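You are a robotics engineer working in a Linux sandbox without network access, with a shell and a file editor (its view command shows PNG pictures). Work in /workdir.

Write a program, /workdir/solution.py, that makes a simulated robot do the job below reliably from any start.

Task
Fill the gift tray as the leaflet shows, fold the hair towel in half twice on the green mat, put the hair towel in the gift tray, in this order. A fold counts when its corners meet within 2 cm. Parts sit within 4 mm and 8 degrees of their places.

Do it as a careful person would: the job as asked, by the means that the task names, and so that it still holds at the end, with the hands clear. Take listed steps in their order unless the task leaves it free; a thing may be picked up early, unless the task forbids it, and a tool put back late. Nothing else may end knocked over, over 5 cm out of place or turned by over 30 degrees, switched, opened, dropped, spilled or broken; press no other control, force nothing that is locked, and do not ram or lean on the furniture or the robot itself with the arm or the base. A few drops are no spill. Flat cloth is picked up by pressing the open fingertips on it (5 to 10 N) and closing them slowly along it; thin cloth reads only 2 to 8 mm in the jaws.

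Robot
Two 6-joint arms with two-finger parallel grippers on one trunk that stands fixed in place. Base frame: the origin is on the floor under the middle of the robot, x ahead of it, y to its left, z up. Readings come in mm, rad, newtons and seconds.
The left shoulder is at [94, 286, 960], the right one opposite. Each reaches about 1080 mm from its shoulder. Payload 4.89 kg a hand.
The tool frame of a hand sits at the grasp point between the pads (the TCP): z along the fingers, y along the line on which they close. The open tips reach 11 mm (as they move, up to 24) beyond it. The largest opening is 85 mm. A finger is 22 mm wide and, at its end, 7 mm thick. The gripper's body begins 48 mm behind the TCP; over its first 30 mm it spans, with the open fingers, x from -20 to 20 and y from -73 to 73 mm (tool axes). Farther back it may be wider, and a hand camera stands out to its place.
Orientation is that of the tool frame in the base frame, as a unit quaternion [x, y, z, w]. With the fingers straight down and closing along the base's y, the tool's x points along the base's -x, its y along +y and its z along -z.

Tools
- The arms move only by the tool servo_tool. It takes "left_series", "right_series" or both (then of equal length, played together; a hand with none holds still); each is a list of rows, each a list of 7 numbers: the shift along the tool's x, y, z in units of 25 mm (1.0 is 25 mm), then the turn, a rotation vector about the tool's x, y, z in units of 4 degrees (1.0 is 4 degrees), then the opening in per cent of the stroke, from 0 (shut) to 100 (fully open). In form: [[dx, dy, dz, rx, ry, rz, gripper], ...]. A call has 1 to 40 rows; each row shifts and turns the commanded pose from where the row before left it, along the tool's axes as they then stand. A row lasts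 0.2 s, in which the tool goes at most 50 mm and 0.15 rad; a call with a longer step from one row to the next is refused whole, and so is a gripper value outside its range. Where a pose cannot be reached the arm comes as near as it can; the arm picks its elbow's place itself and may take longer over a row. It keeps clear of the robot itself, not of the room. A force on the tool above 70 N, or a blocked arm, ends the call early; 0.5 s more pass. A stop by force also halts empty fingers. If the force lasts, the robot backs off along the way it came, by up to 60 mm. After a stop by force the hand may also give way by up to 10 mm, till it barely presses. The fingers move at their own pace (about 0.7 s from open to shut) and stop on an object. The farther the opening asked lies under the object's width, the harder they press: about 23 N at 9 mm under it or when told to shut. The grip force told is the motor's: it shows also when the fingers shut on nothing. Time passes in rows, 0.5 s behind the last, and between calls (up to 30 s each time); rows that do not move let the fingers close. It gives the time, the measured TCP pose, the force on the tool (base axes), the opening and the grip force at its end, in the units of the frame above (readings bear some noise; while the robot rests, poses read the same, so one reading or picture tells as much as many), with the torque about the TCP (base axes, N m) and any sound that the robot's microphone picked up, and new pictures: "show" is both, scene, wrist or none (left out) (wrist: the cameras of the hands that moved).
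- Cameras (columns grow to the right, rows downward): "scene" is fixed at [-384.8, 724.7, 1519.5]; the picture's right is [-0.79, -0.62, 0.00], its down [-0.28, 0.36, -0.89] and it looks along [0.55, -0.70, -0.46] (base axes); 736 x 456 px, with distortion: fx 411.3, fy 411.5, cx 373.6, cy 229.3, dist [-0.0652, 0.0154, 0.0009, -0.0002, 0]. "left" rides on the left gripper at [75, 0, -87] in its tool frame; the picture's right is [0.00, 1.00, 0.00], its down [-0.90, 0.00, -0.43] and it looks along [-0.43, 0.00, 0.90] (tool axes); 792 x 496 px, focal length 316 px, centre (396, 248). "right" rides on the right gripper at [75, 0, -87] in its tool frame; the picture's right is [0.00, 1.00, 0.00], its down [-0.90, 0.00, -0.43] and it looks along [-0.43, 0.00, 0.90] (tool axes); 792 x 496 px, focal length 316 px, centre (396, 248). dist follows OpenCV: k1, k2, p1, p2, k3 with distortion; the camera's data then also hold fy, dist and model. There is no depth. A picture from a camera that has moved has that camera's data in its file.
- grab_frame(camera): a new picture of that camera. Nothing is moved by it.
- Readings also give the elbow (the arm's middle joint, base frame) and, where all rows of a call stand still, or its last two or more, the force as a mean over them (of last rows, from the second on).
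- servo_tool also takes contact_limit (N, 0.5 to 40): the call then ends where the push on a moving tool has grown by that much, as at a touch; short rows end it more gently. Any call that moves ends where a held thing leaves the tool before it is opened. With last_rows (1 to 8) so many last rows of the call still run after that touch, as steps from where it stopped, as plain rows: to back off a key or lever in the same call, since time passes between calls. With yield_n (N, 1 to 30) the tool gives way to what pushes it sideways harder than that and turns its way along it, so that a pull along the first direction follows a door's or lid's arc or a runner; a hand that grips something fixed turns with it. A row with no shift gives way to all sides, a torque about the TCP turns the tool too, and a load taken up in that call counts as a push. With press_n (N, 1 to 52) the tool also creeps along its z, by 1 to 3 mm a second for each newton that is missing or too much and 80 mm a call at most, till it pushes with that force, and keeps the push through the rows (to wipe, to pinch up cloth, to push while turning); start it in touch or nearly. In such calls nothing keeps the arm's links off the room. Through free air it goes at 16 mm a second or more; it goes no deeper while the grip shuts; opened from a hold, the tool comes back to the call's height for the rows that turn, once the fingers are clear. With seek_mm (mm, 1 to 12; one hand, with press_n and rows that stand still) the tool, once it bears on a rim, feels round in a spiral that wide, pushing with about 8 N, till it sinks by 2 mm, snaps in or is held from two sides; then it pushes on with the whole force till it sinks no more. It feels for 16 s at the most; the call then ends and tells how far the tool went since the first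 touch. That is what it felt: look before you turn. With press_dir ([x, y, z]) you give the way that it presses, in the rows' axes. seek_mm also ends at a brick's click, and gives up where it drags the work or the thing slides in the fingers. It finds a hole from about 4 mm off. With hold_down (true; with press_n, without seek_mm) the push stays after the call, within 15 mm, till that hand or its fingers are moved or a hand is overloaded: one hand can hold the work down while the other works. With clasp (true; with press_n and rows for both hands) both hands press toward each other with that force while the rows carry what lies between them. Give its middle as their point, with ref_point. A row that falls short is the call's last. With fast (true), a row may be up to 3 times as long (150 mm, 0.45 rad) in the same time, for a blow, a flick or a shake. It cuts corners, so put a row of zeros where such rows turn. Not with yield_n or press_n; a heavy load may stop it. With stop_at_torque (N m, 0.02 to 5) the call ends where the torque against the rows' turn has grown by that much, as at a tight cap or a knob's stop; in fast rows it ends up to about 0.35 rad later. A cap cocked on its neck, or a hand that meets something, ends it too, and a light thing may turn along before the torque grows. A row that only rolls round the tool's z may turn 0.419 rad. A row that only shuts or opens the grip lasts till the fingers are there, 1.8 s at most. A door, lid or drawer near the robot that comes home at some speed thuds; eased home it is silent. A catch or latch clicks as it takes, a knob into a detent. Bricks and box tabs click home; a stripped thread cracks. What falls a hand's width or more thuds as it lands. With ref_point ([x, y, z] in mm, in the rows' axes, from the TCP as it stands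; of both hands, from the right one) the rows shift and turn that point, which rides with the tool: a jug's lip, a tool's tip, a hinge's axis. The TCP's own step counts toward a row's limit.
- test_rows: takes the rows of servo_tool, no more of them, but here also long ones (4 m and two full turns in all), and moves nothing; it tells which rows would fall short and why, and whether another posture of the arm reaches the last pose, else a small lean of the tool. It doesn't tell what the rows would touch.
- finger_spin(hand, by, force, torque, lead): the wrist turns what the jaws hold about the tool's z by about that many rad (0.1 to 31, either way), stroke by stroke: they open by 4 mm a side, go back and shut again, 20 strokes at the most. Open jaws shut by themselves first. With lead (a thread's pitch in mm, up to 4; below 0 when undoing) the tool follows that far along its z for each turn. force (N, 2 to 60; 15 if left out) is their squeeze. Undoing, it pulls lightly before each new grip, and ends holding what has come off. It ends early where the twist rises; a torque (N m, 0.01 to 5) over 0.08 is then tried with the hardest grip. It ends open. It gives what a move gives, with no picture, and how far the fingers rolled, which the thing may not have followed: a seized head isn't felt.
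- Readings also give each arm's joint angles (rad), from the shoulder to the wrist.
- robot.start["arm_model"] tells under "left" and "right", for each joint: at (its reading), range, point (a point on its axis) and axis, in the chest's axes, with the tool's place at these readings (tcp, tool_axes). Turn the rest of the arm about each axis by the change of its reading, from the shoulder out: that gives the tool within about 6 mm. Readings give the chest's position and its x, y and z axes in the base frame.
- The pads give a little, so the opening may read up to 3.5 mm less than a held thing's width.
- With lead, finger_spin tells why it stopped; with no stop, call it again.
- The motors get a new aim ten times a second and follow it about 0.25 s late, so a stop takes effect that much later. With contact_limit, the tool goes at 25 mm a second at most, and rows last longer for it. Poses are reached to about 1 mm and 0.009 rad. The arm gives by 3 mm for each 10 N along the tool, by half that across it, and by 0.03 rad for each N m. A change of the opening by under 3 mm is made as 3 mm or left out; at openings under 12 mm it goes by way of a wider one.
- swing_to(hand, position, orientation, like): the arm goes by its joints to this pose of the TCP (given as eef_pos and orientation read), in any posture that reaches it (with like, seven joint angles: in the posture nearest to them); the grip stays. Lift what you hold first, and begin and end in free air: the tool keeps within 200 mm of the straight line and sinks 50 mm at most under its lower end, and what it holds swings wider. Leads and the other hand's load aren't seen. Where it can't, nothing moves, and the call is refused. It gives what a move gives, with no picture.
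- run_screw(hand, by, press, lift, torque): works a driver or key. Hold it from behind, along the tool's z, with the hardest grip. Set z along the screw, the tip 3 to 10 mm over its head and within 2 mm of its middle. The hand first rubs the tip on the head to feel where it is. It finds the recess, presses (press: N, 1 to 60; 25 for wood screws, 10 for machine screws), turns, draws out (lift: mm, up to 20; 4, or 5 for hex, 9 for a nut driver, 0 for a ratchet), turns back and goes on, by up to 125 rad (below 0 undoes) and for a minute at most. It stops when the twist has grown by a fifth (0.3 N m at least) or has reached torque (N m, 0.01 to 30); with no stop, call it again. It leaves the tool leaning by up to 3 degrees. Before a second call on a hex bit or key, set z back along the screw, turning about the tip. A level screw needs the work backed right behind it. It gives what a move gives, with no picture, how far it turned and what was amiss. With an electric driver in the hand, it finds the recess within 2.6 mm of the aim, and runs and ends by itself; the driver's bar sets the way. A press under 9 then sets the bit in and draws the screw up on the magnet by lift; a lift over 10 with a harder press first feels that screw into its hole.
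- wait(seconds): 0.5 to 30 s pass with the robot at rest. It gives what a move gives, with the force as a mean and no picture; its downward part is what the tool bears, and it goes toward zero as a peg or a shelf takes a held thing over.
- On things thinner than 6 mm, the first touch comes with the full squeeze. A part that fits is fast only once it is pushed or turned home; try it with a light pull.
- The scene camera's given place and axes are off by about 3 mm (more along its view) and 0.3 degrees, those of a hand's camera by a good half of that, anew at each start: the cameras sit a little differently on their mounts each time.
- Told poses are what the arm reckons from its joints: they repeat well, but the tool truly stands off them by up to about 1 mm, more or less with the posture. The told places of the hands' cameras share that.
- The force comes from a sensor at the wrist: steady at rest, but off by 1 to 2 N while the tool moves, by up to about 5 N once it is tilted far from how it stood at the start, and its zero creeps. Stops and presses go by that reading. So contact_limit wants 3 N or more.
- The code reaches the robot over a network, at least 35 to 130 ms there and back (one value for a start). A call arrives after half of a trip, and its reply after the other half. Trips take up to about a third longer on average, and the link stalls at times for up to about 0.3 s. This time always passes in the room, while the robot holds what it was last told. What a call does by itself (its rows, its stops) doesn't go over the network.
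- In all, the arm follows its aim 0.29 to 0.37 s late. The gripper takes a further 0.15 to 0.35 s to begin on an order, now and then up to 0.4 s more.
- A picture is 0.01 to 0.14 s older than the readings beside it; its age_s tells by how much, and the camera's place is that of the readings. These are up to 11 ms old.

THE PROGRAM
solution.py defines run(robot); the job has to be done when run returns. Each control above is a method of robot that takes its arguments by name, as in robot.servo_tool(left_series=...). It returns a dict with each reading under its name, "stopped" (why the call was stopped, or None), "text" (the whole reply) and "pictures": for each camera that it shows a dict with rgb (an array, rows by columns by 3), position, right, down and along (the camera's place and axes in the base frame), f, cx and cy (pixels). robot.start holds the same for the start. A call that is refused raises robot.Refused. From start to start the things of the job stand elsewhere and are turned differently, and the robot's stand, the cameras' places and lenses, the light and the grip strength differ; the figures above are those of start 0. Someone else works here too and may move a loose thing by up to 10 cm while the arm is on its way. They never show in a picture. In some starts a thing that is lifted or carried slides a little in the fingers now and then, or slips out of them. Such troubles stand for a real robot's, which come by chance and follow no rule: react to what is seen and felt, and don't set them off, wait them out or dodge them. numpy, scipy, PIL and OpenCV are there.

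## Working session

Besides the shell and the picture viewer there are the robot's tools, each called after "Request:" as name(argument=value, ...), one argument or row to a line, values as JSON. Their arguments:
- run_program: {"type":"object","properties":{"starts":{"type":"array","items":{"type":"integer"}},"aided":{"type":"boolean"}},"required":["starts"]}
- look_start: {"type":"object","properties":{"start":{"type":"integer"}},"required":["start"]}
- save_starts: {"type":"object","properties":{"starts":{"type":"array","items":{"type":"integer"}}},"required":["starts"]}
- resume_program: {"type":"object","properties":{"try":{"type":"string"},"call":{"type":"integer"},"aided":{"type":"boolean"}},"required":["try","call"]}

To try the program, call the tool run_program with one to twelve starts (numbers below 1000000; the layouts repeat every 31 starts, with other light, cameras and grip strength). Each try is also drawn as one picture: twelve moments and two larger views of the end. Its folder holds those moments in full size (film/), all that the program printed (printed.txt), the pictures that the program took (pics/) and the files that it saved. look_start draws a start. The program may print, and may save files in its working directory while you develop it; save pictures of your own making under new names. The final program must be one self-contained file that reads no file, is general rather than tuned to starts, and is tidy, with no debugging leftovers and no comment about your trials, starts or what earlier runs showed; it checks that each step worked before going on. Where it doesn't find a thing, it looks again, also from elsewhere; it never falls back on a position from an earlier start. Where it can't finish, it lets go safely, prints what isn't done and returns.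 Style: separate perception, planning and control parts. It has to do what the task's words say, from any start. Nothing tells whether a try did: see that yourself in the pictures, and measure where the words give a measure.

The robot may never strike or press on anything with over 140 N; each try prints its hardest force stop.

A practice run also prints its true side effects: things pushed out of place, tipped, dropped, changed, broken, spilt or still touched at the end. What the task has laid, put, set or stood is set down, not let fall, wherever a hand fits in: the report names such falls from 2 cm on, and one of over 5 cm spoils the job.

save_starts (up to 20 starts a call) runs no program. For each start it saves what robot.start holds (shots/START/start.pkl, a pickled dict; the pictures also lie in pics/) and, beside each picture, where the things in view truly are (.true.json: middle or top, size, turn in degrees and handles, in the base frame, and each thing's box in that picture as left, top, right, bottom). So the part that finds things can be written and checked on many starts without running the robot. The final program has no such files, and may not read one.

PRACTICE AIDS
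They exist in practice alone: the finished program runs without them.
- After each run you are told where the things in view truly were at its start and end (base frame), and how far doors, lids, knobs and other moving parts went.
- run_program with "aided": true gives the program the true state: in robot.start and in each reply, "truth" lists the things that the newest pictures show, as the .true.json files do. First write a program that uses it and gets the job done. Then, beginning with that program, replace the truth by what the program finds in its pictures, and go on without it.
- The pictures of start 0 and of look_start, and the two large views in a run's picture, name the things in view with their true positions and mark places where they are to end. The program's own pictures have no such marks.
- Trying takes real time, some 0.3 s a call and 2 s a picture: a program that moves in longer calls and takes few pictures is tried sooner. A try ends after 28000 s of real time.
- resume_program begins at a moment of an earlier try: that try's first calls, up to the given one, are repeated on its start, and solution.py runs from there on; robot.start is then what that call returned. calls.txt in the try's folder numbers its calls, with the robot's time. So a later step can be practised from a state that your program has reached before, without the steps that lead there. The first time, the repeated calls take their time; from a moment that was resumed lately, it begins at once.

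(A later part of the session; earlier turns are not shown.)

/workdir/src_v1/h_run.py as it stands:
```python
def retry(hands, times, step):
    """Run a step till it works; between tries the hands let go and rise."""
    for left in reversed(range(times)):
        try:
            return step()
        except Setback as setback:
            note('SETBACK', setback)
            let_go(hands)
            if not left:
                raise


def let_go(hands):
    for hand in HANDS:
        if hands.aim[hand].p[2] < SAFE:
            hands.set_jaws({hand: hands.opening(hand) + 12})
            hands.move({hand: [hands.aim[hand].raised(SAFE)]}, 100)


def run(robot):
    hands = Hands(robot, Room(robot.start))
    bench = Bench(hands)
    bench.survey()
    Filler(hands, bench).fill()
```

```bash
cd /workdir && cat src/d_plan2.py src/e_control.py
```

```text
# Openings in mm with which a pinch takes the top layer of two, a single layer, and both layers of two.
NIP, PINCH, GRASP = 24.0, 47.0, 52.0


def finger_depth(axes, opening):
    """How far the lowest corner of the fingertips is under the grasp point."""
    return float(np.abs(axes[2]) @ [11, opening / 2 + 7, FINGER_TIP])


def fingertips(xy, height, axes, opening=4.0):
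    """The pose that has the fingertips over a point, their lowest corner at a height above the table."""
    return Pose(at(xy - FINGER_TIP * axes[:2, 2], TABLE + height + finger_depth(axes, opening)), axes)


def drawn_back(pose, distance, rise):
    """A pose that is higher and farther back from where the leaning fingers point."""
    return pose.shifted(at(-distance * unit(pose.R[:2, 2]), rise))


def pressed(grip):
    """The lowest pose to which a hand may go when it feels for the cloth."""
    return grip.raised(MAT_TOP + finger_depth(grip.R, PINCH) - 6)


def descents(grips):
    return {h: [grip.raised(SAFE), pressed(grip)] for h, grip in grips.items()}


def plan_place(mat):
    """The place for the open towel: across the robot, on the mat, and as near to the middle of the reach as it can be.

    Where that is across the mat as well, it lies between the table's front edge and the leaflet.
    """
    square = mat if abs(wrap(mat.yaw)) < 55 * DEG else mat.moved(16, 0).facing([1.0, 0.0], np.pi / 2)
    extent = np.abs(mat.facing(square.u, np.pi / 2).local(mat.corners(MAT_SIZE))).max(0)
    slack = np.maximum(extent - [TOWEL_WIDTH / 2, TOWEL_LENGTH / 2 + 6], 0)
    return square.moved(*np.clip(square.local([793.0, 0.0]), -slack, [slack[0], 0]))


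@dataclass
class Spreading:
    """A hand's part in lifting the towel by two corners and trailing it on to a place, away (1) or back (-1)."""
    hand: str
    grip: Pose
    axes: np.ndarray
    place: Frame
    sense: float

    def way(self, half):
        """Where the towel is stretched, where the trailing starts, and the trailing itself."""
        profile = [(-50 * self.sense, 320), (-176, 252), (-150, 236), (-94, 198), (88, 25), (114, 10)]
        return [fingertips(self.place.point(self.sense * u, SIDE[self.hand] * half), height, self.axes)
                for u, height in profile]

    def legs(self, half):
        """The whole way, from above the grip, for hands that start twice `half` apart."""
        above = self.grip.raised(SAFE)
        return [above, pressed(self.grip), above, *self.way(half)[:2], self.way(half)[0], *self.way(195)]


def corner_pairs(cloth, place, held, missed):
    """Pairs of the outline's tips, left one first, those likeliest to span an uppermost long edge first."""
    def doubt(pair):
        left, right = pair
        blunt = sum(max(corner.angle / DEG - 105, 0) for corner in pair)
        again = sum(length(left.tip - a) < 90 and length(right.tip - b) < 90 for a, b in held[-3:])
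        misses = sum(length(corner.tip - xy) < 50 for corner in pair for xy in missed)
        striped = max(cloth.stripe_between(left.tip, right.tip) - 0.4, 0) / 0.6
        return (abs(length(left.tip - right.tip) - TOWEL_LENGTH) + 2.5 * blunt + 100 * misses
                - 90 * striped + again * (200 - 150 * striped))

    pairs = itertools.combinations(sorted(cloth.tips(), key=lambda corner: -place.local(corner.tip)[1]), 2)
    return sorted(((left, right) for left, right in pairs if length(left.tip - right.tip) > 150), key=doubt)


def spreadings(room, place, sense, hand, corner, partner):
    """A hand's workable ways to take a corner, the best first: upright and shutting along the edge to be held."""
    along, across = sorted(corner.edges, key=lambda edge: -edge @ (partner.tip - corner.tip))
    inward = unit(along + unit(along + across) * (1.3 if corner.angle > 70 * DEG else 9))
    spots = corner.tip + np.outer([31, 42, 55, 70], inward)
    spot = spots[np.argmax(room.mat.local(spots)[:, 0] > TABLE_EDGE + 16)]
    lining_up = wrap(place.yaw - SIDE[hand] * np.pi / 2 - bearing(along))
    half = min(length(corner.tip - partner.tip) / 2 - 28, 160)
    failures = collections.Counter()
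    turns = itertools.product((0, 20, -20, 45, -45, 70, -70, 90), (0, 14, -14, 26, -26, 38, -38, -48), (0, 180))
    for twist, tilt, about in sorted(turns, key=lambda t: abs(t[0]) + abs(t[1]) + t[2] / 20):
        yaw = bearing(along) + (SIDE[hand] * 90 + twist + about) * DEG
        grip = fingertips(spot, 2, tool_axes(yaw, tilt * DEG), PINCH)
        if not (failures[twist, about] < 2 and room.has_footing(grip)
                and room.allows_tracks(descents({hand: grip}), spare=room.SPARE)):
            continue
        for lean, aside in itertools.product((20, 32, 44, 54), (0, 25, -25, 55, 80)):
            axes = swing(heading(place.yaw + SIDE[hand] * aside * DEG), lean * DEG) @ tool_axes(yaw + lining_up)
            spreading = Spreading(hand, grip, axes, place, sense)
            if room.allows_legs({hand: spreading.legs(half)}):
                yield spreading
                break
        else:
            failures[twist, about] += 1


def plan_opening(room, place, pairs):
    """Both hands' parts for the first pair of corners that can be lifted, and half their distance at the start.

    The held edge is laid down on the side where it was picked up, or else it would stay turned over as a flap.
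    """
    for left, right in pairs:
        side = np.sign(leftward(right.tip - left.tip) @ (left.outward + right.outward))
        for sense in (side, -side):
            options = [itertools.islice(spreadings(room, place, sense, *choice), 5)
                       for choice in (("left", left, right), ("right", right, left))]
            for both in itertools.product(*options):
                half = min(length(both[0].grip.p - both[1].grip.p) / 2, 160)
                if room.allows_legs({spreading.hand: spreading.legs(half) for spreading in both}):
                    return both, half
    return None


def lengthwise_ways(room, sheet, strip, hand):
    """A hand's workable ways from the middle of a short edge up, and down again to leave a strip; the easiest first."""
    start = sheet.frame.facing(unit(strip.u - [0.5, 0]) if abs(strip.u @ sheet.frame.u) < 0.5 else strip.u)
    across, along = start.local((sheet.corners[2:] if hand == "left" else sheet.corners[:2]).mean(0))
    side = np.sign(along)
    slack = side * np.clip((TOWEL_LENGTH - sheet.sides[2:].mean()) / 2, 0, 6)
    swivel, top = wrap(strip.yaw - start.yaw), strip.point(114, 0)
    turning = [(Frame(start.o + share * (top - start.o), start.yaw + share * swivel), 170, 16 + 9 * share, 0)
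               for share in np.arange(0, 1, 12 * DEG / abs(swivel))] if abs(swivel) > DEG else []
    laying = [(strip.moved(u, 0), height, roll, 0) for u, height, roll in
              ((114, 148, 25), (65, 121, 30), (28, 86, 38), (-34, 23, 48), (-54, 5.5, 50))]
    path = [(start, 7, 0, 1), (start.moved(5, 0), 97, 14, 0.45), *turning, *laying]
    options = itertools.product((1.0, 0.8, 0.6, 0.4), range(-32, 25, 8), range(-40, 41, 8), (0, 180))
    for awkward, share, first, last, about in sorted(
            (60 * (1 - share) + abs(first - 5) + abs(last - first) / 4 + abs(last - 5) / 2 + about / 60, share, first, last, about)
            for share, first, last, about in options):
        def pose(frame, height, roll, skew):
            yaw = frame.yaw + (skew * 18 - side * 90) * DEG
            tilt = np.interp(roll, (14, 25 if turning else 38), (first, last)) * DEG
            axes = swing(frame.u, share * roll * DEG) @ swing(heading(yaw), tilt) @ tool_axes(yaw + about * DEG)
            return fingertips(frame.point(across + 5.5 - 6 * share, along - 28 * side + slack * (roll > 0)), height, axes)

        if all(room.allows({hand: pose(*path[k])}, room.SPARE) for k in (0, -1, -5)):
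            way = [pose(*stage) for stage in path]
            if room.has_footing(way[0]) and room.allows_legs(descents({hand: way[0]}), {hand: way + [drawn_back(way[-1], 45, 84)]}):
                yield awkward, way, (share, first, last, about)


def strip_places(room, sheet):
    """Where the towel may be laid when folded once, on the mat and with its left end toward the tray; the best first."""
    if sheet.frame.u @ room.mat.u > 0.7:
        strips = [sheet.frame.moved(u, v) for u in range(-65, 86, 25) for v in (0, -26 - room.mat.local(sheet.frame.o)[1])]
    else:
        strips = [room.mat.moved(u, v) for u in range(49, 98, 16) for v in (20, 28, 36)]
    places = []
    for strip in strips:
        corners = strip.corners((TOWEL_WIDTH / 2 + 16, TOWEL_LENGTH + 6))
        sequel = room.mat.holds(strip.o, np.subtract(MAT_SIZE, TOWEL_WIDTH / 2 + 4)) and plan_crosswise_fold(room, Sheet(corners))
        if sequel:
            places.append((2 * sequel.awkward + abs(room.tray.local(strip.o)[0] - BAY) / 8 + abs(sheet.frame.local(strip.o)[1]) / 20, strip))
    return sorted(places, key=lambda place: place[0])


def plan_lengthwise_fold(room, sheet):
    """Both hands' ways and the frame of the strip that they leave, or None."""
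    best = (np.inf, None)
    for trouble, strip in strip_places(room, sheet)[:12]:
        options = [itertools.islice(lengthwise_ways(room, sheet, strip, hand), 3) for hand in HANDS]
        for left, right in itertools.product(*options) if trouble < best[0] else []:
            ways, awkward = {"left": left[1], "right": right[1]}, trouble + left[0] + right[0]
            if awkward < best[0] and room.allows_legs(descents({h: way[0] for h, way in ways.items()}), ways):
                best = (awkward, (ways, strip)); dbg = (*room.mat.local(strip.o).round().astype(int).tolist(), round(wrap(strip.yaw - sheet.frame.yaw) / DEG), left[2], right[2])
    if best[1]: note(' F1', str(dbg).replace(' ', ''), end='')
    return best[1]


@dataclass
class Carry:
    """A hand's grip near the strip's left end and its arc to near the right one, whose outer corner is the frame's."""
    hand: str
    frame: Frame
    grip: Pose
    arc: list
    roll: float
    awkward: float

    PULL, SHORT = 32.0, 100.0

    def further(self, distance, rise=0.0):
        """The pose on from the arc's end; where the reach ends, the fingers lean ever more the way they go."""
        end = self.arc[-1]
        axes = swing(-self.frame.v, self.roll * DEG * min(distance / self.SHORT, 1)) @ end.R
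        return fingertips(end.p[:2] + FINGER_TIP * end.R[:2, 2] - distance * self.frame.v, 34 + rise, axes, 10)


def plan_crosswise_fold(room, strip):
    """The least awkward way to carry one end of the strip over to the other, or None."""
    left, right = strip.corners[2], strip.corners[1]
    frame = Frame(right, bearing(left - right) - np.pi / 2)
    options = itertools.product((0, 12, -12, 22, 32), (0, 12, 22, 32), (0, 12, 24, 34))
    options = sorted((abs(first) + abs(last - first) + roll / 3, first, last, roll) for first, last, roll in options)
    for (awkward, first, last, roll), hand, about in itertools.product(options, room.nearest(strip.frame.o), (0, np.pi)):
        def tips(v, height, tilt, opening):
            return fingertips(frame.point(-34, v), height, swing(frame.u, tilt * DEG) @ tool_axes(frame.yaw + about), opening)

        grip, end = tips(length(left - right) - 38.5, 11, first, GRASP), tips(Carry.SHORT, 34, last, 10)
        arc = [grip.toward(end, (1 - np.cos(a)) / 2).shifted(90 * np.sin(a) * UP) for a in np.linspace(0, np.pi, 13)[1:]]
        carry = Carry(hand, frame, grip, arc, roll, awkward)
        away = [carry.further(Carry.SHORT), carry.further(Carry.SHORT + 8, 40), carry.further(Carry.SHORT + 8, 100)]
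        if (room.has_footing(grip) and room.allows_tracks({hand: [pressed(grip), *away]})
                and room.allows_legs(descents({hand: grip}), {hand: arc + away})):
            note_f2[:] = [hand[0], first, last, roll, round(about)]
            return carry
    return None


def plan_sweep(room, frame):
    """A hand and the way on which its spread fingertips brush just over the folded towel, out to its open end."""
    for tilt, hand, side in itertools.product((0, -15, 15, -30, 30), room.nearest(frame.o), (1, -1)):
        axes = swing(frame.v, tilt * DEG) @ tool_axes(frame.yaw + side * np.pi / 2)
        way = [fingertips(frame.point(-58, v), height, axes) for v, height in ((140, 60), (140, 30), (85, 30), (40, 38), (-5, 38), (-5, 90))]
        if room.allows_legs({hand: [way[0].raised(SAFE), *way]}):
            return hand, way
    return None


def spatula(yaw, roll, tilt=0.0):
    """Fingers that shut along a heading and point back along it by `roll`, so that one lies under the other."""
    return swing(heading(yaw), -roll * DEG) @ tool_axes(yaw - np.pi / 2, tilt * DEG)


def towing(spine, tray, first, tilt, roll):
    """Ways that tow the folded towel by its spine: up to the tray's side, over its wall, down in the bay, and away."""
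    gate = tray.point(BAY, -185)
    run = length(gate - spine.o)
    handles = [spine.o, spine.point(0, 0.1 * run), gate - 0.4 * run * tray.v + 0.12 * ((gate - spine.o) @ tray.u) * tray.u, gate]
    approach, tail = [], spine.point(0, -120)
    for share in np.linspace(0, 1, 11)[1:]:
        head = np.array([(1 - share) ** 3, 3 * share * (1 - share) ** 2, 3 * share ** 2 * (1 - share), share ** 3]) @ handles
        tail = head - 120 * unit(head - tail)
        rise = max(0.0, 2 * share - 1)
        approach.append(Pose(at(head, TABLE + 50 + 45 * rise),
                             spatula(bearing(head - tail), 45 * (1 - rise), np.interp(share, (0, 0.5), (first, tilt)))))
    along = tray.yaw + np.pi / 2
    over = [Pose(at(tray.point(BAY, v), TABLE + 95), spatula(along, 0, tilt)) for v in (-100, 100)]
    down, *out = (Pose(at(tray.point(BAY, v), TRAY_FLOOR + height), spatula(along, roll, tilt / 2))
                  for v, height in ((88, 38), (103, 68), (113, 135)))
    return approach, over, [down], out


def plan_stowing(room, packet, tray):
    """A hand, its pose just before the folded towel's spine, and the ways that tow it into the bay."""
    spine = Frame(packet.corners[2:].mean(0), packet.frame.yaw)
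    for roll, first, tilt, hand in itertools.product((35, 30, 25, 20), (0, 10, 16), (0, 10, 20, 30), HANDS):
        ready = Pose(at(spine.point(0, 20), MAT_TOP + 42), spatula(spine.yaw + np.pi / 2, 45, first))
        ways = towing(spine, tray, first, tilt, roll)
        taking = [ready.shifted(at(-v * spine.v, -z)) for v, z in ((0, 16), (39, 23))]
        if room.allows_legs({hand: [ready.raised(SAFE), *taking]}, *({hand: way} for way in ways)):
            note(f' tow {hand[0]}{first},{tilt},{roll}', end='')
            return hand, ready, ways
    return None


def plan_slide(room, start, goal):
    """A hand, and the poses between which its spread fingers push the cloth from one frame to another."""
    for tilt, hand, about in itertools.product((0, 15, 30), room.nearest((start.o + goal.o) / 2), (0, 180)):
        axes = tool_axes(start.yaw + about * DEG, (-1) ** (about > 0) * tilt * DEG)
        first = Pose(at(start.o, TABLE + 75), axes)
        last = Pose(at(goal.o, TABLE + 75), turn(UP, wrap(goal.yaw - start.yaw)) @ axes)
        if room.allows_legs(descents({hand: first}), {hand: [pressed(last), last.raised(SAFE)]}):
            return hand, first, last
    raise Setback("the towel is out of reach")


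def plan_laying_back(room, hand, start, place):
    """A way on which one hand trails the towel that hangs from it on to the mat; failing that, straight down."""
    end, facing = SIDE[hand], bearing(-start.R[:, 0])
    for lean, turned in itertools.product((0, 20, 35, 50), (0, 45, -45, 90, -90, 180)):
        axes = swing(room.outward(hand, place.o), lean * DEG) @ tool_axes(facing + turned * DEG)
        way = [start.raised(max(start.p[2], TABLE + 300)),
               fingertips(place.point(-90, 30 * end), 300, axes), fingertips(place.point(110, 30 * end), 25, axes)]
        for way in (way, way[1:]):
            if room.allows_tracks(make_tracks({hand: [start, *way]}, 240.0), {other_hand(hand): room.rest(other_hand(hand))}):
                return way
    return [start.raised(TABLE + 70)]


# ================================================================= control

class Hands:
    """Turns poses in the base frame into servo rows and keeps the latest readings."""

    GIVE = 0.3  # mm that the arm yields along the tool for each newton

    def __init__(self, robot, room):
        self.robot, self.room = robot, room
        self.reply = robot.start
        self.aim = {h: self.pose(h) for h in HANDS}
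        self.jaws = {h: min(self.opening(h), STROKE) for h in HANDS}
        self.camera_error = {h: np.zeros(3) for h in HANDS}
        self.gains = {}

    def pose(self, hand):
        return Pose(np.array(self.reply[hand + "_eef_pos"], float),
                    Rotation.from_quat(self.reply[hand + "_orientation"]).as_matrix())

    def opening(self, hand):
        return float(self.reply[hand + "_opening"])

    def force(self, hand):
        return np.array(self.reply[hand + "_wrist_force"], float)

    def view(self, hand):
        picture = grab(self, hand)["pictures"][hand]
        settings = picture, self.opening(hand), self.pose(hand).R @ self.camera_error[hand]
        if self.gains.get(hand) is None and self.room.mat is not None:
            self.gains[hand] = white_balance(View(*settings), self.room.mat)
        return View(*settings, self.gains.get(hand))

    def rows(self, hand, poses, openings):
        rows, now = [], self.aim[hand]
        for pose, opening in zip(poses, openings):
            shift = now.R.T @ (pose.p - now.p) / 25.0
            spin = Rotation.from_matrix(now.R.T @ pose.R).as_rotvec(degrees=True) / 4.0
            rows.append([float(v) for v in (*shift, *spin, np.clip(opening / STROKE * 100, 0, 100))])
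            now = pose
        return rows

    def play(self, tracks, jaws=None, **options):
        """Run the tracks, with one opening or one for each row in `jaws`; False if they were stopped."""
        if not self.room.allows_tracks(tracks, self.aim):
            note_fail(self, tracks)
            raise Setback("the arms cannot take that way")
        count = len(next(iter(tracks.values())))
        jaws = {h: np.broadcast_to((jaws or {}).get(h, self.jaws[h]), count) for h in tracks}
        for first in range(0, count, 40):
            part = slice(first, first + 40)
            series = {h + "_series": self.rows(h, tracks[h][part], jaws[h][part]) for h in tracks}
            self.reply = self.robot.servo_tool(**series, **options)
            for hand in tracks:
                aim, now = tracks[hand][part][-1], self.pose(hand)
                if "press_n" in options:
                    aim = now.shifted(-self.GIVE * options["press_n"] * UP)
                elif self.reply["stopped"] or length(aim.p - now.p) > 2.5 or aim.angle_to(now) > 0.02:
                    aim = now
                self.aim[hand], self.jaws[hand] = aim, float(jaws[hand][part][-1])
            if self.reply["stopped"]:
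                note_stop(self, options)
                return False
        return True

    def tracks(self, ways, speed, eased=False):
        return make_tracks({h: [self.aim[h], *way] for h, way in ways.items()}, speed, eased)

    def move(self, ways, speed=240.0, jaws=None, eased=False, **options):
        """Go through each hand's waypoints; anything that stops the hands on the way is a setback."""
        if not self.play(self.tracks(ways, speed, eased), jaws, **options):
            raise Setback(self.reply["stopped"])

    def feel(self, hand, goal, limit, speed=25.0):
        """Go toward a pose till the hand meets something; True if it did."""
        return not self.play(self.tracks({hand: [goal]}, speed), contact_limit=limit)

    def set_jaws(self, openings, rows=1, rest=2):
        """Change the openings over so many rows, with the hands at rest."""
        jaws = {h: np.r_[np.linspace(self.jaws[h], v, rows + 1)[1:], [v] * rest] for h, v in openings.items()}
        return self.play({h: [self.aim[h]] * (rows + rest) for h in openings}, jaws)

    def travel(self, choices, jaws=None):
        """Go to the first of the given sets of goals that can be reached, with any other hand out of the way."""
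        room = self.room
        rests = {h: room.rest(h) for h in HANDS}
        idle = {h: rest for h, rest in rests.items() if length(self.aim[h].p - rest.p) > 5}
        for goals in choices:
            if not room.allows({**rests, **goals}, room.SPARE / 2):
                continue
            legs = [room.route(self.aim, {**idle, **goals})]
            if None in legs:
                legs = [room.route(self.aim, rests), room.route(rests, goals)]
            if None not in legs:
                if not all(self.play(tracks, jaws) for tracks in legs):
                    raise Setback(self.reply["stopped"])
                return goals
        raise Setback("no way to get there")

    def rise(self, hand):
        """Rise from the table, drawing the arm in where it is at the end of its reach."""
        now = self.aim[hand]
        for rise in (SAFE - now.p[2]) * UP - np.outer([0, 30, 60], at(self.room.outward(hand, now.p[:2]), 0.0)):
            tracks = self.tracks({hand: [now.shifted(rise)]}, 100)
            if rise[2] > 0 and self.room.allows_tracks(tracks, self.aim):
                self.play(tracks)
                break

    def withdraw(self, hand):
        """Rise and, where there is a way, go to rest."""
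        self.rise(hand)
        tracks = self.room.route(self.aim, {hand: self.room.rest(hand)})
        if tracks:
            self.play(tracks)

    def look(self, target, height, yaws, hands=HANDS, slants=(0, 10, 20, 30, 40), lead=12.0, jaws=None):
        """A view of a point on the table, as straight from above as the arms allow."""
        choices = [{h: viewpoint(target, height, yaw, toward, slant * DEG, lead * DEG)}
                   for slant in slants for h in self.room.nearest(target, hands) for yaw in yaws
                   for toward in (heading(yaw), self.room.outward(h, target))]
        hand, = self.travel(choices, jaws)
        return self.view(hand)

    def look_around(self, target, height):
        """Views of a point on the table that slant in from three sides."""
        sights = [(h, bearing(self.room.outward(h, target)) + yaw * DEG, lean * DEG)
                  for lean in (0, 15, 30) for h in self.room.nearest(target) for yaw in (0, 180, 45, -45)]
        for hand, yaw, lean in sights:
            ways = np.tan(lean) * self.room.outward(hand, target) + 0.3 * heading(yaw + np.array([120, 0, -120]) * DEG).T
            poses = [viewpoint(target, height, yaw, unit(way), np.arctan(length(way)), 0.0) for way in ways]
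            if self.room.allows_legs({hand: poses}):
                return [self.view(*self.travel([{hand: pose}], {hand: 0.0})) for pose in poses]
        return []

    def calibrate(self, hand, spot, height):
        """Find the camera's offset on its mount: it changes sides when the hand turns round under it."""
        ahead = bearing(spot - self.room.arms[hand].base[:2])
        views, axes = [], []
        for side in (1, -1):
            yaws = ahead + side * np.array([90, 70, 110]) * DEG
            views.append(self.look(spot, height, yaws, [hand], slants=[0], lead=0.0))
            axes.append(self.pose(hand).R[:2, :2])
        shift = view_shift(*views, Frame(spot, ahead), 0.4 * height)
        if shift is not None:
            self.camera_error[hand][:2] += np.linalg.solve(axes[0] - axes[1], shift)

    def pinch(self, hand, lean):
        """Press the open fingers on the cloth and shut them, the one toward `lean` staying put; True if they hold."""
        start, opening = self.aim[hand], self.jaws[hand]
        jaws = np.r_[np.linspace(opening, 0, 11)[1:], 0, 0]
        shut = opening - np.maximum(np.r_[opening, jaws[:-1]], 10)
        self.play({hand: [start.shifted(at(lean, 0.0) * gone / 2) for gone in shut]}, {hand: jaws},
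                  press_n=7, press_dir=[float(v) for v in -start.R[2]])
        return self.holds_cloth(hand) and self.opening(hand) > 2.8

    def holds_cloth(self, hand):
        return self.jaws[hand] == 0 and 1.2 < self.opening(hand) < 19
```

```bash
cd /workdir && cat src/f_tray.py src/g_towel.py src/h_run.py
```

```text
# ================================================================= the job

class Bench:
    """Finds the mat and the tray, and keeps the room's record of them up to date."""

    def __init__(self, hands):
        self.hands, self.room = hands, hands.room

    def survey(self):
        """Find the mat and the tray from high above, tilting the cameras further where they are not seen."""
        hands, views = self.hands, []
        for height, tilt in ((440, 12), (480, 30), (480, -10)):
            goals = {h: Pose(at(hands.aim[h].p, TABLE + height), tool_axes(0.0, tilt * DEG)) for h in HANDS}
            near = {h: goal.toward(self.room.rest(h).raised(goal.p[2]), 0.5) for h, goal in goals.items()}
            hands.travel([goals, near], jaws=dict.fromkeys(HANDS, 0.0))
            views += [hands.view(h) for h in HANDS]
            found = find_mat_and_tray(views)
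            if found:
                self.room.mat, self.room.tray = found
                return
        raise Setback("the mat and the tray are not to be seen")

    def look_at_tray(self, hands=HANDS):
        """A view of the tray's front row and the parts before it, which also brings the tray's frame up to date."""
        for attempt in range(3):
            tray = self.room.tray
            view = self.hands.look(tray.point(WELL_ROW - 10, 0), 340, tray.yaw + np.array([0, 2, 1, -1]) * 90 * DEG, hands)
            tray = fit_tray(view, tray, 18.0)
            if tray:
                self.room.tray = tray
                return view
            self.survey()
        raise Setback("the tray is not to be seen")


class Filler:
    """Puts the bottles and the soap into the tray's front row."""

    LOOK_HEIGHT = 255.0
    LIFT, HIGH_LIFT = 48.0, 105.0  # to clear the tray's walls, and the standing bottles too
    TRIES = 7

    def __init__(self, hands, bench):
        self.hands, self.bench, self.room = hands, bench, hands.room
        self.hand = None
        self.places, self.upset = {}, set()

    def fill(self):
        """Put in each part that is not yet in its place, and tell which ones are still missing."""
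        missing = self.take_stock()
        ends = self.room.tray.point(WELL_ROW, np.array([-150, 150]))
        self.hand = min(HANDS, key=lambda h: np.linalg.norm(ends - self.room.arms[h].base[:2], axis=1).max())
        self.hands.calibrate(self.hand, self.room.tray.point(WELL_ROW, 0), self.LOOK_HEIGHT)
        for _ in range(2):
            for part in missing:
                self.persist(part)
            missing = self.take_stock()
        return missing

    def persist(self, part):
        for attempt in range(self.TRIES):
            try:
                if (part not in self.upset and attempt < 2) or self.stand_up(part, attempt == 4):
                    self.put_in(part)
                return
            except Setback as setback:
                print(f"Trying again: {setback}")
                self.let_go()

    def take_stock(self):
        """Note where the parts stand, and tell which of them are not in their places."""
        view = self.bench.look_at_tray()
        for part in PARTS:
            self.places[part] = find_part(view, part, self.room.tray.moved(WELL_ROW, 0), (360, 560))
        note_stock(self)
        return [part for part in PARTS if part in self.upset or not self.is_seated(part, 7)]

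    def seat(self, part):
        return self.room.tray.moved(WELL_ROW, part.seat)

    def is_seated(self, part, within):
        place, seat = self.places[part], self.seat(part)
        return (place is not None and length(place.o - seat.o) < within
                and (part.hue is not None or abs(wrap(place.yaw - seat.yaw, np.pi)) < 8 * DEG))

    def floor(self, xy):
        return TRAY_FLOOR if self.room.tray.holds(xy, TRAY_SIZE) else TABLE

    def other_bottles(self, part):
        return [place.o for other, place in self.places.items() if place and other is not part and other.hue is not None]

    def along_row(self):
        """The two ways to hold the hand across the row, the one nearer to its present turn first."""
        facing = bearing(-self.hands.aim[self.hand].R[:, 0])
        return sorted(self.room.tray.yaw + np.array([90, -90]) * DEG, key=lambda yaw: abs(wrap(yaw - facing)))

    def look_down(self, xy):
        return self.hands.look(xy, self.LOOK_HEIGHT, self.along_row(), [self.hand], slants=(0, 8, 16), lead=0.0)

    def look_at_seat(self, part):
        """Take the tray's frame anew, from straight above a part's seat."""
        for attempt in range(3):
            tray = fit_tray(self.look_down(self.seat(part).o), self.room.tray)
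            if tray:
                self.room.tray = tray
                return
            self.take_stock()
        raise Setback("the tray is not to be seen")

    def locate(self, part):
        """The part's place as seen from straight above it."""
        for attempt in range(4):
            known = self.places[part]
            if known:
                place = self.places[part] = find_part(self.look_down(known.o), part, known, (240, 240), self.floor(known.o))
                if place and length(place.o - known.o) < 12:
                    return place
            if not self.places[part]:
                self.take_stock()
        self.upset.add(part)
        raise Setback(f"the {part.name} is not seen standing")

    def put_in(self, part):
        self.look_at_seat(part)
        place = self.locate(part)
        origin = self.pick(part, place)
        seat = Pose(at(self.seat(part).o, TRAY_FLOOR + part.grip), tool_axes(self.along_row()[0]))
        if not self.set_down(part, seat):
            self.set_down(part, origin)
            raise Setback(f"the {part.name} does not go into its place")
        self.let_go()
        self.places[part] = find_part(self.look_down(seat.p[:2]), part, self.seat(part), (120, 120), TRAY_FLOOR)
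        note_seat(self, part)
        if not self.is_seated(part, 4.5):
            raise Setback(f"the {part.name} does not sit in its place")
        self.upset.discard(part)

    def pick(self, part, place):
        """Grip a standing part from above; the pose in which that was done."""
        hands, hand, opening = self.hands, self.hand, part.width + 13
        yaws = place.yaw + np.array([90, -90]) * DEG if part.hue is None else self.along_row()[0] + np.arange(0, 360, 15) * DEG
        yaws = sorted(yaws, key=lambda yaw: abs(wrap(yaw - self.along_row()[0]))
                      - min(finger_room(place.o, yaw, opening, self.other_bottles(part)), 10))
        height = self.floor(place.o) + part.grip
        above = hands.travel([{hand: Pose(at(place.o, height + 65), tool_axes(yaw))} for yaw in yaws], {hand: opening})[hand]
        now = find_part(hands.view(hand), part, place, (240, 240), self.floor(place.o))
        if now and length(now.o - place.o) > 13:
            self.places[part] = now
            raise Setback(f"the {part.name} has moved")
        self.upset.add(part)
        hands.move({hand: [above.raised(height + 40)]})
        if hands.feel(hand, above.raised(height), 6):
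            raise Setback(f"the fingers met something above the {part.name}")
        self.grip(hand, part, part.width)
        return hands.aim[hand]

    def grip(self, hand, part, width):
        self.hands.set_jaws({hand: width - 12}, rows=3, rest=3)
        if abs(self.hands.opening(hand) - width + 1.5) > 4:
            raise Setback(f"the {part.name} is not in the jaws")

    def set_down(self, part, goal):
        """Carry the held part, as low as the other things allow, and lower it; True if it gets all the way down."""
        hands, hand, start = self.hands, self.hand, self.hands.aim[self.hand]
        way = low_way(start.p[:2], goal.p[:2], self.other_bottles(part), 43 if part.hue is not None else 52)
        height = TABLE + part.grip + (self.LIFT if way else self.HIGH_LIFT)
        stops = [Pose(at(xy, height), axes) for xy, axes in zip(way or [start.p, goal.p], (start.R, goal.R, goal.R))]
        note_carry(self, part, way, stops)
        hands.move({hand: [*stops, goal.raised(WELL_RIM + part.grip + 12)]}, 120)
        for limit in (4, 6, 8):
            hands.feel(hand, goal.shifted(-2 * UP), limit, 15)
            if abs(hands.opening(hand) - part.width + 1.5) > 4:
                raise Setback(f"the {part.name} slipped from the fingers")
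            if hands.pose(hand).p[2] < goal.p[2] + 8:
                return True
        note('STUCK', part.name, round(hands.pose(hand).p[2] - goal.p[2], 1))
        hands.play({hand: [hands.aim[hand]] * 2}, press_n=8, seek_mm=4)
        return hands.pose(hand).p[2] < goal.p[2] + 8

    def let_go(self):
        """Lower whatever is held till it stands, open the fingers and rise."""
        hands = self.hands
        for hand in HANDS:
            if hands.opening(hand) > hands.jaws[hand] + 5 and hands.force(hand)[2] < 2 and hands.aim[hand].p[2] > TABLE + 75:
                hands.feel(hand, hands.aim[hand].raised(TABLE + 35), 5)
            if hands.aim[hand].p[2] < SAFE:
                hands.set_jaws({hand: hands.opening(hand) + 12}, rows=2)
                hands.rise(hand)

    def search(self, part):
        """The pose of a part that may have fallen over or rolled away, or None."""
        hands, tray = self.hands, self.room.tray
        last = self.places[part] or self.seat(part)
        tried = self.other_bottles(part) if part.hue is None else []
        for u, v in ((-130, 0), (0, 0), (-130, -300), (-130, 300), (100, -300), (100, 300), (-130, -600)):
            try:
                view = hands.look(tray.point(u, v), 400, tray.yaw + np.array([0, 2, 1, -1]) * 90 * DEG)
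            except Setback:
                continue
            standing = find_part(view, part, last, (360, 560))
            for near in patches(view, part, last)[:4] + ([standing.o] if standing else []):
                if self.room.mat.local(near)[0] < LEAFLET_FOOT and all(length(near - xy) > 25 for xy in tried):
                    tried.append(near)
                    pose = find_fallen(hands.look_around(near, 280), part, near, self.floor(near))
                    note_fallen(self, part, pose, near)
                    if pose:
                        return pose
        return None

    def stand_up(self, part, anyway):
        """Bring a part to stand, in the empty bay unless it stands already; False if it is lost."""
        self.take_stock()
        for go in range(3):
            pose = self.search(part)
            if pose is None:
                return False
            self.places[part] = Frame(pose.p[:2], 0.0)
            standing = pose.R[2, 2] > 0.9 and pose.p[2] < self.floor(pose.p) + part.height / 2 + 12
            if standing and (go or not anyway):
                return True
            self.retrieve(part, pose)
        raise Setback(f"the {part.name} does not stand")

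    def retrieve(self, part, lying):
        hands, plan = self.hands, plan_retrieval(self.room, part, lying, self.other_bottles(part))
        if plan is None:
            raise Setback(f"the {part.name} lies out of reach")
        hand, width, grip, down = plan
        hands.travel([{hand: grip.raised(SAFE)}], {hand: width + 16})
        hands.feel(hand, grip.shifted(-4 * UP), 4)
        hands.move({hand: [hands.aim[hand].shifted(1.5 * UP)]})
        self.grip(hand, part, width)
        hands.move({hand: [grip.raised(SAFE), down.raised(SAFE), down.shifted(25 * UP)]}, 120)
        hands.feel(hand, down.shifted(-12 * UP), 4, 15)
        hands.set_jaws({hand: width + 16}, rows=4)
        hands.feel(hand, down.shifted(20 * UP - 40 * down.R[:, 2]), 8)
        hands.rise(hand)
        self.places[part] = self.room.tray.moved(BAY, 0)


class Folder:
    """Spreads the towel, folds it twice and tows it into the tray, going by what it looks like after each step."""

    LOOK_HEIGHT = 450.0
    # The towel's width and length after no, one and two folds, and by how much each may be off.
    SHAPES = (((TOWEL_WIDTH, TOWEL_LENGTH), (13, 24)),
              ((TOWEL_WIDTH / 2 + 6, TOWEL_LENGTH + 5), (10, 20)),
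              ((TOWEL_WIDTH / 2 + 7, TOWEL_LENGTH / 2 + 9), (14, 14)))

    def __init__(self, hands, bench):
        self.hands, self.bench, self.room = hands, bench, hands.room
        self.place = plan_place(self.room.mat)
        self.watcher = self.room.nearest(self.place.o)[0]
        self.expected, self.away = self.room.mat.o, self.place.u
        self.held, self.missed = [], []
        self.share = 0.0
        self.folds = 0

    def calibrate(self):
        corners = self.room.mat.corners(np.array(MAT_SIZE) - 120)
        spot = min(corners, key=lambda xy: length(xy - self.room.arms[self.watcher].base[:2]))
        self.hands.calibrate(self.watcher, spot, self.LOOK_HEIGHT)

    def inspect(self):
        """The towel's outline, from more than one place where a first view does not hold all of it."""
        hands, views, target = self.hands, [], self.expected
        for attempt in range(4):
            views.append(hands.look(target, self.LOOK_HEIGHT + 20 * attempt, [bearing(self.away)], [self.watcher],
                                    slants=(10, 17, 24, 32, 40), lead=10.0, jaws=dict.fromkeys(HANDS, 0.0)))
            if any(hands.holds_cloth(h) for h in HANDS):
                raise Setback("the towel hangs from the fingers")
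            cloth = Cloth(views, self.room.mat, MAT_TOP + 4, lambda xy: ~self.room.tray.holds(xy, np.add(TRAY_SIZE, 10)))
            if cloth.found and cloth.hidden.mean() < 0.01:
                break
            target = cloth.outline[cloth.hidden].mean(0) if cloth.found else self.room.mat.point(0, 150 * (-1) ** attempt)
        if not cloth.found:
            raise Setback("the towel is not to be seen")
        self.expected = cloth.centre
        return cloth

    def step(self):
        """Do what the towel's present shape calls for, or spread it anew; the last step leaves it in the tray."""
        cloth = self.inspect()
        sheet = cloth.sheet(self.away)
        note_cloth(self, cloth, sheet)
        actions = self.fold_lengthwise, self.fold_crosswise, self.stow
        for folds in range(min(self.folds, 2) + 1):
            if sheet and sheet.measures(*self.SHAPES[folds]) and actions[folds](sheet):
                self.folds = folds + 1
                return
        self.folds = 0
        self.open_out(cloth)

    def take(self, grips, height, openings, lean=(0.0, 0.0)):
        """Pinch the cloth at each grip, feeling for it from a height; each opening is tried in turn."""
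        hands = self.hands
        hands.travel([{h: grip.shifted(height * UP) for h, grip in grips.items()}], dict.fromkeys(grips, openings[0]))
        for hand, grip in grips.items():
            hands.feel(hand, pressed(grip), 4)
        for hand, grip in grips.items():
            further = list(openings[1:])
            while not hands.pinch(hand, lean):
                note_held(self, f'MISS {hand[0]} {hands.opening(hand)}')
                if not further:
                    self.missed.append(grip.p[:2])
                    raise Setback("the fingers did not get hold of the towel")
                hands.set_jaws({hand: NIP}, rest=1)
                hands.move({hand: [grip.raised(hands.aim[hand].p[2] + 20)]}, 100)
                hands.set_jaws({hand: further.pop(0)}, rest=1)
                hands.feel(hand, pressed(grip), 4)
        self.missed = []

    def carry(self, ways, speed):
        """Move hands that hold the towel, and see that they still do."""
        self.hands.move(ways, speed, eased=True)
        if not all(self.hands.holds_cloth(hand) for hand in ways):
            raise Setback("the towel slipped from the fingers")

    def slide(self, start, goal):
        """Push the towel over the mat with two fingertips."""
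        hands = self.hands
        hand, first, last = plan_slide(self.room, start, goal)
        hands.travel([{hand: first}], {hand: 70})
        note_held(self, f'slide {hand[0]} {start.local(goal.o).round()} {wrap(goal.yaw - start.yaw) / DEG:.0f}')
        hands.feel(hand, pressed(first), 3)
        hands.move({hand: [last.raised(hands.aim[hand].p[2])]}, 70, eased=True,
                   press_n=3, press_dir=[float(v) for v in -first.R[2]])
        hands.move({hand: [hands.aim[hand].raised(SAFE)]}, 120)
        self.expected = goal.o

    def open_out(self, cloth):
        """Lift the towel by two corners, stretch the cloth between them and trail it on to the mat."""
        hands, place = self.hands, self.place
        pairs = corner_pairs(cloth, place, self.held, self.missed)
        astray = length(cloth.centre - place.o) > 40
        plan = plan_opening(self.room, place, pairs[:1] if astray else pairs[:5])
        if plan is None:
            return self.slide(Frame(cloth.centre, place.yaw), place.moved(0, 0, 0 if astray else 30 * DEG))
        both, half = plan

        def ways(half, part):
            return {spreading.hand: spreading.way(half)[part] for spreading in both}

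        share = cloth.area / (TOWEL_WIDTH * TOWEL_LENGTH)
        doubled = share < 0.66 and share < self.share + 0.06
        self.take({spreading.hand: spreading.grip for spreading in both}, 45, (NIP, PINCH) if doubled else (PINCH, GRASP))
        self.share = 0.0 if doubled else share
        note('nip' * doubled, end='')
        note_open(self, both)
        self.carry({spreading.hand: [spreading.grip.raised(SAFE)] for spreading in both}, 150)
        self.carry(ways(half, np.s_[:1]), 150)
        widest = 176 if doubled and min(hands.opening(h) for h in HANDS) <= 4.2 else 195
        hands.play(hands.tracks(ways(widest, np.s_[:1]), 12), contact_limit=3.5)
        tips = [hands.pose(h).p + FINGER_TIP * hands.pose(h).R[:, 2] for h in HANDS]
        half = min(length(tips[0] - tips[1]) / 2 - 2, widest)
        note_held(self, f'half {half:.0f}')
        self.carry(ways(half, np.s_[1:2]), 150)
        hands.move(ways(half, np.s_[2:]), 130, eased=True)
        self.held.append([spreading.way(half)[-1].p[:2] for spreading in both])
        self.expected, self.away = place.o, place.u
        hands.set_jaws(dict.fromkeys(HANDS, 30), rest=1)
        hands.move({h: [drawn_back(hands.aim[h], 20, 90)] for h in HANDS}, 150)

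    def fold_lengthwise(self, sheet):
        """Lift the towel by its long middle line, so that the halves hang together, and lay them down."""
        hands = self.hands
        plan = plan_lengthwise_fold(self.room, sheet)
        if plan is None:
            return False
        ways, strip = plan
        self.take({h: way[0] for h, way in ways.items()}, 14, (PINCH, GRASP))
        self.held, self.share = [strip.point(np.array([-60, -60]), np.array([190, -190]))] * 2, 1.0
        note_held(self, 'f1')
        self.carry({h: way[1:-4] for h, way in ways.items()}, 120)
        self.carry({h: way[-4:] for h, way in ways.items()}, 120)
        self.expected, self.away = strip.o, strip.u
        hands.set_jaws({h: max(16, 2.75 * hands.opening(h) + 3) for h in HANDS}, rest=1)
        hands.move({h: [drawn_back(hands.aim[h], 35, 14)] for h in HANDS}, 100)
        hands.move({h: [drawn_back(hands.aim[h], 10, 70)] for h in HANDS}, 100, dict.fromkeys(HANDS, 36))
        return True

    def fold_crosswise(self, strip):
        """Carry the left end of the strip over to the right one, and pull it on till the stripe lies in the fold."""
        hands = self.hands
        plan = plan_crosswise_fold(self.room, strip)
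        if plan is None:
            return False
        hand = plan.hand
        self.held, self.share = [], 1.0
        self.take({hand: plan.grip}, 14, [GRASP], -strip.frame.v)
        note_held(self, f'f2 {note_f2}')
        self.carry({hand: plan.arc}, 130)
        pulled = 0.0
        while pulled < plan.PULL and stripe_showing(hands.view(hand), plan.frame) < 0.5:
            pulled += 4.0
            self.carry({hand: [plan.further(pulled)]}, 100)
        note(f' pulled {pulled:.0f}', end='')
        self.expected = strip.frame.point(0, -TOWEL_LENGTH / 4)
        hands.play({hand: [plan.further(pulled + gone) for gone in (0, 5, 12, 18, 20)]}, {hand: [20, 34, 46, 50, 50]})
        hands.move({hand: [plan.further(plan.SHORT), plan.further(plan.SHORT + 8, 40)]}, 80)
        note_rel(self, hand)
        self.sweep(plan.frame)
        return True

    def sweep(self, frame):
        """Brush forward any end that lies folded back on top."""
        plan = plan_sweep(self.room, frame)
        if plan:
            hand, way = plan
            self.hands.travel([{hand: way[0]}], {hand: 56})
            self.hands.move({hand: way[1:]}, 80)

    def stow(self, packet):
        """Take the folded towel by its spine and tow it over the tray's wall into the bay."""
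        hands, opening, onward = self.hands, 42.0, packet.frame.v
        self.bench.look_at_tray()
        tray = self.room.tray
        plan = plan_stowing(self.room, packet, tray)
        if plan is None:
            return False
        hand, ready, ways = plan
        hands.travel([{hand: ready}], {hand: opening})
        hands.feel(hand, ready.shifted(-16 * UP), 3, 20)
        hands.move({hand: [hands.aim[hand].shifted(at(-28 * onward, 1))]}, 60)
        jaws = np.r_[np.linspace(opening, 0, 7)[1:], 0, 0, 0]
        shut = opening - np.maximum(np.r_[opening, jaws[:-1]], 12)
        hands.play({hand: [hands.aim[hand].shifted(at(-0.354 * gone * onward, -0.27 * gone)) for gone in shut]}, {hand: jaws})
        note_held(self, f'spine {hand[0]}')
        if hands.opening(hand) < 4:
            raise Setback("the fingers did not get hold of the folded towel")
        for way, speed in zip(ways, (100, 100, 60)):
            self.carry({hand: way}, speed)
            note_rel(self, hand)
        end = hands.aim[hand]
        hands.play({hand: [end.shifted(rise * UP) for rise in (0, 2, 4, 4)]}, {hand: [20, 24, 24, 24]})
        hands.move({hand: ways[-1]}, 100)
        self.expected = tray.point(BAY, 0)
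        return True

    def lay_back(self):
        """After a setback: trail what is still held on to the mat, let go and rise."""
        hands = self.hands
        for hand in sorted(HANDS, key=lambda h: (hands.holds_cloth(h), hands.aim[h].p[2])):
            if hands.holds_cloth(hand) and hands.aim[hand].p[2] > TABLE + 70 and not hands.holds_cloth(other_hand(hand)):
                hands.move({hand: plan_laying_back(self.room, hand, hands.aim[hand], self.place)}, 130, eased=True)
                self.expected = self.place.o
            hands.set_jaws({hand: max(hands.jaws[hand], 35)})
            hands.withdraw(hand)


def run(robot):
    hands = Hands(robot, Room(robot.start))
    bench = Bench(hands)
    bench.survey()
    print(Filler(hands, bench).fill())
```

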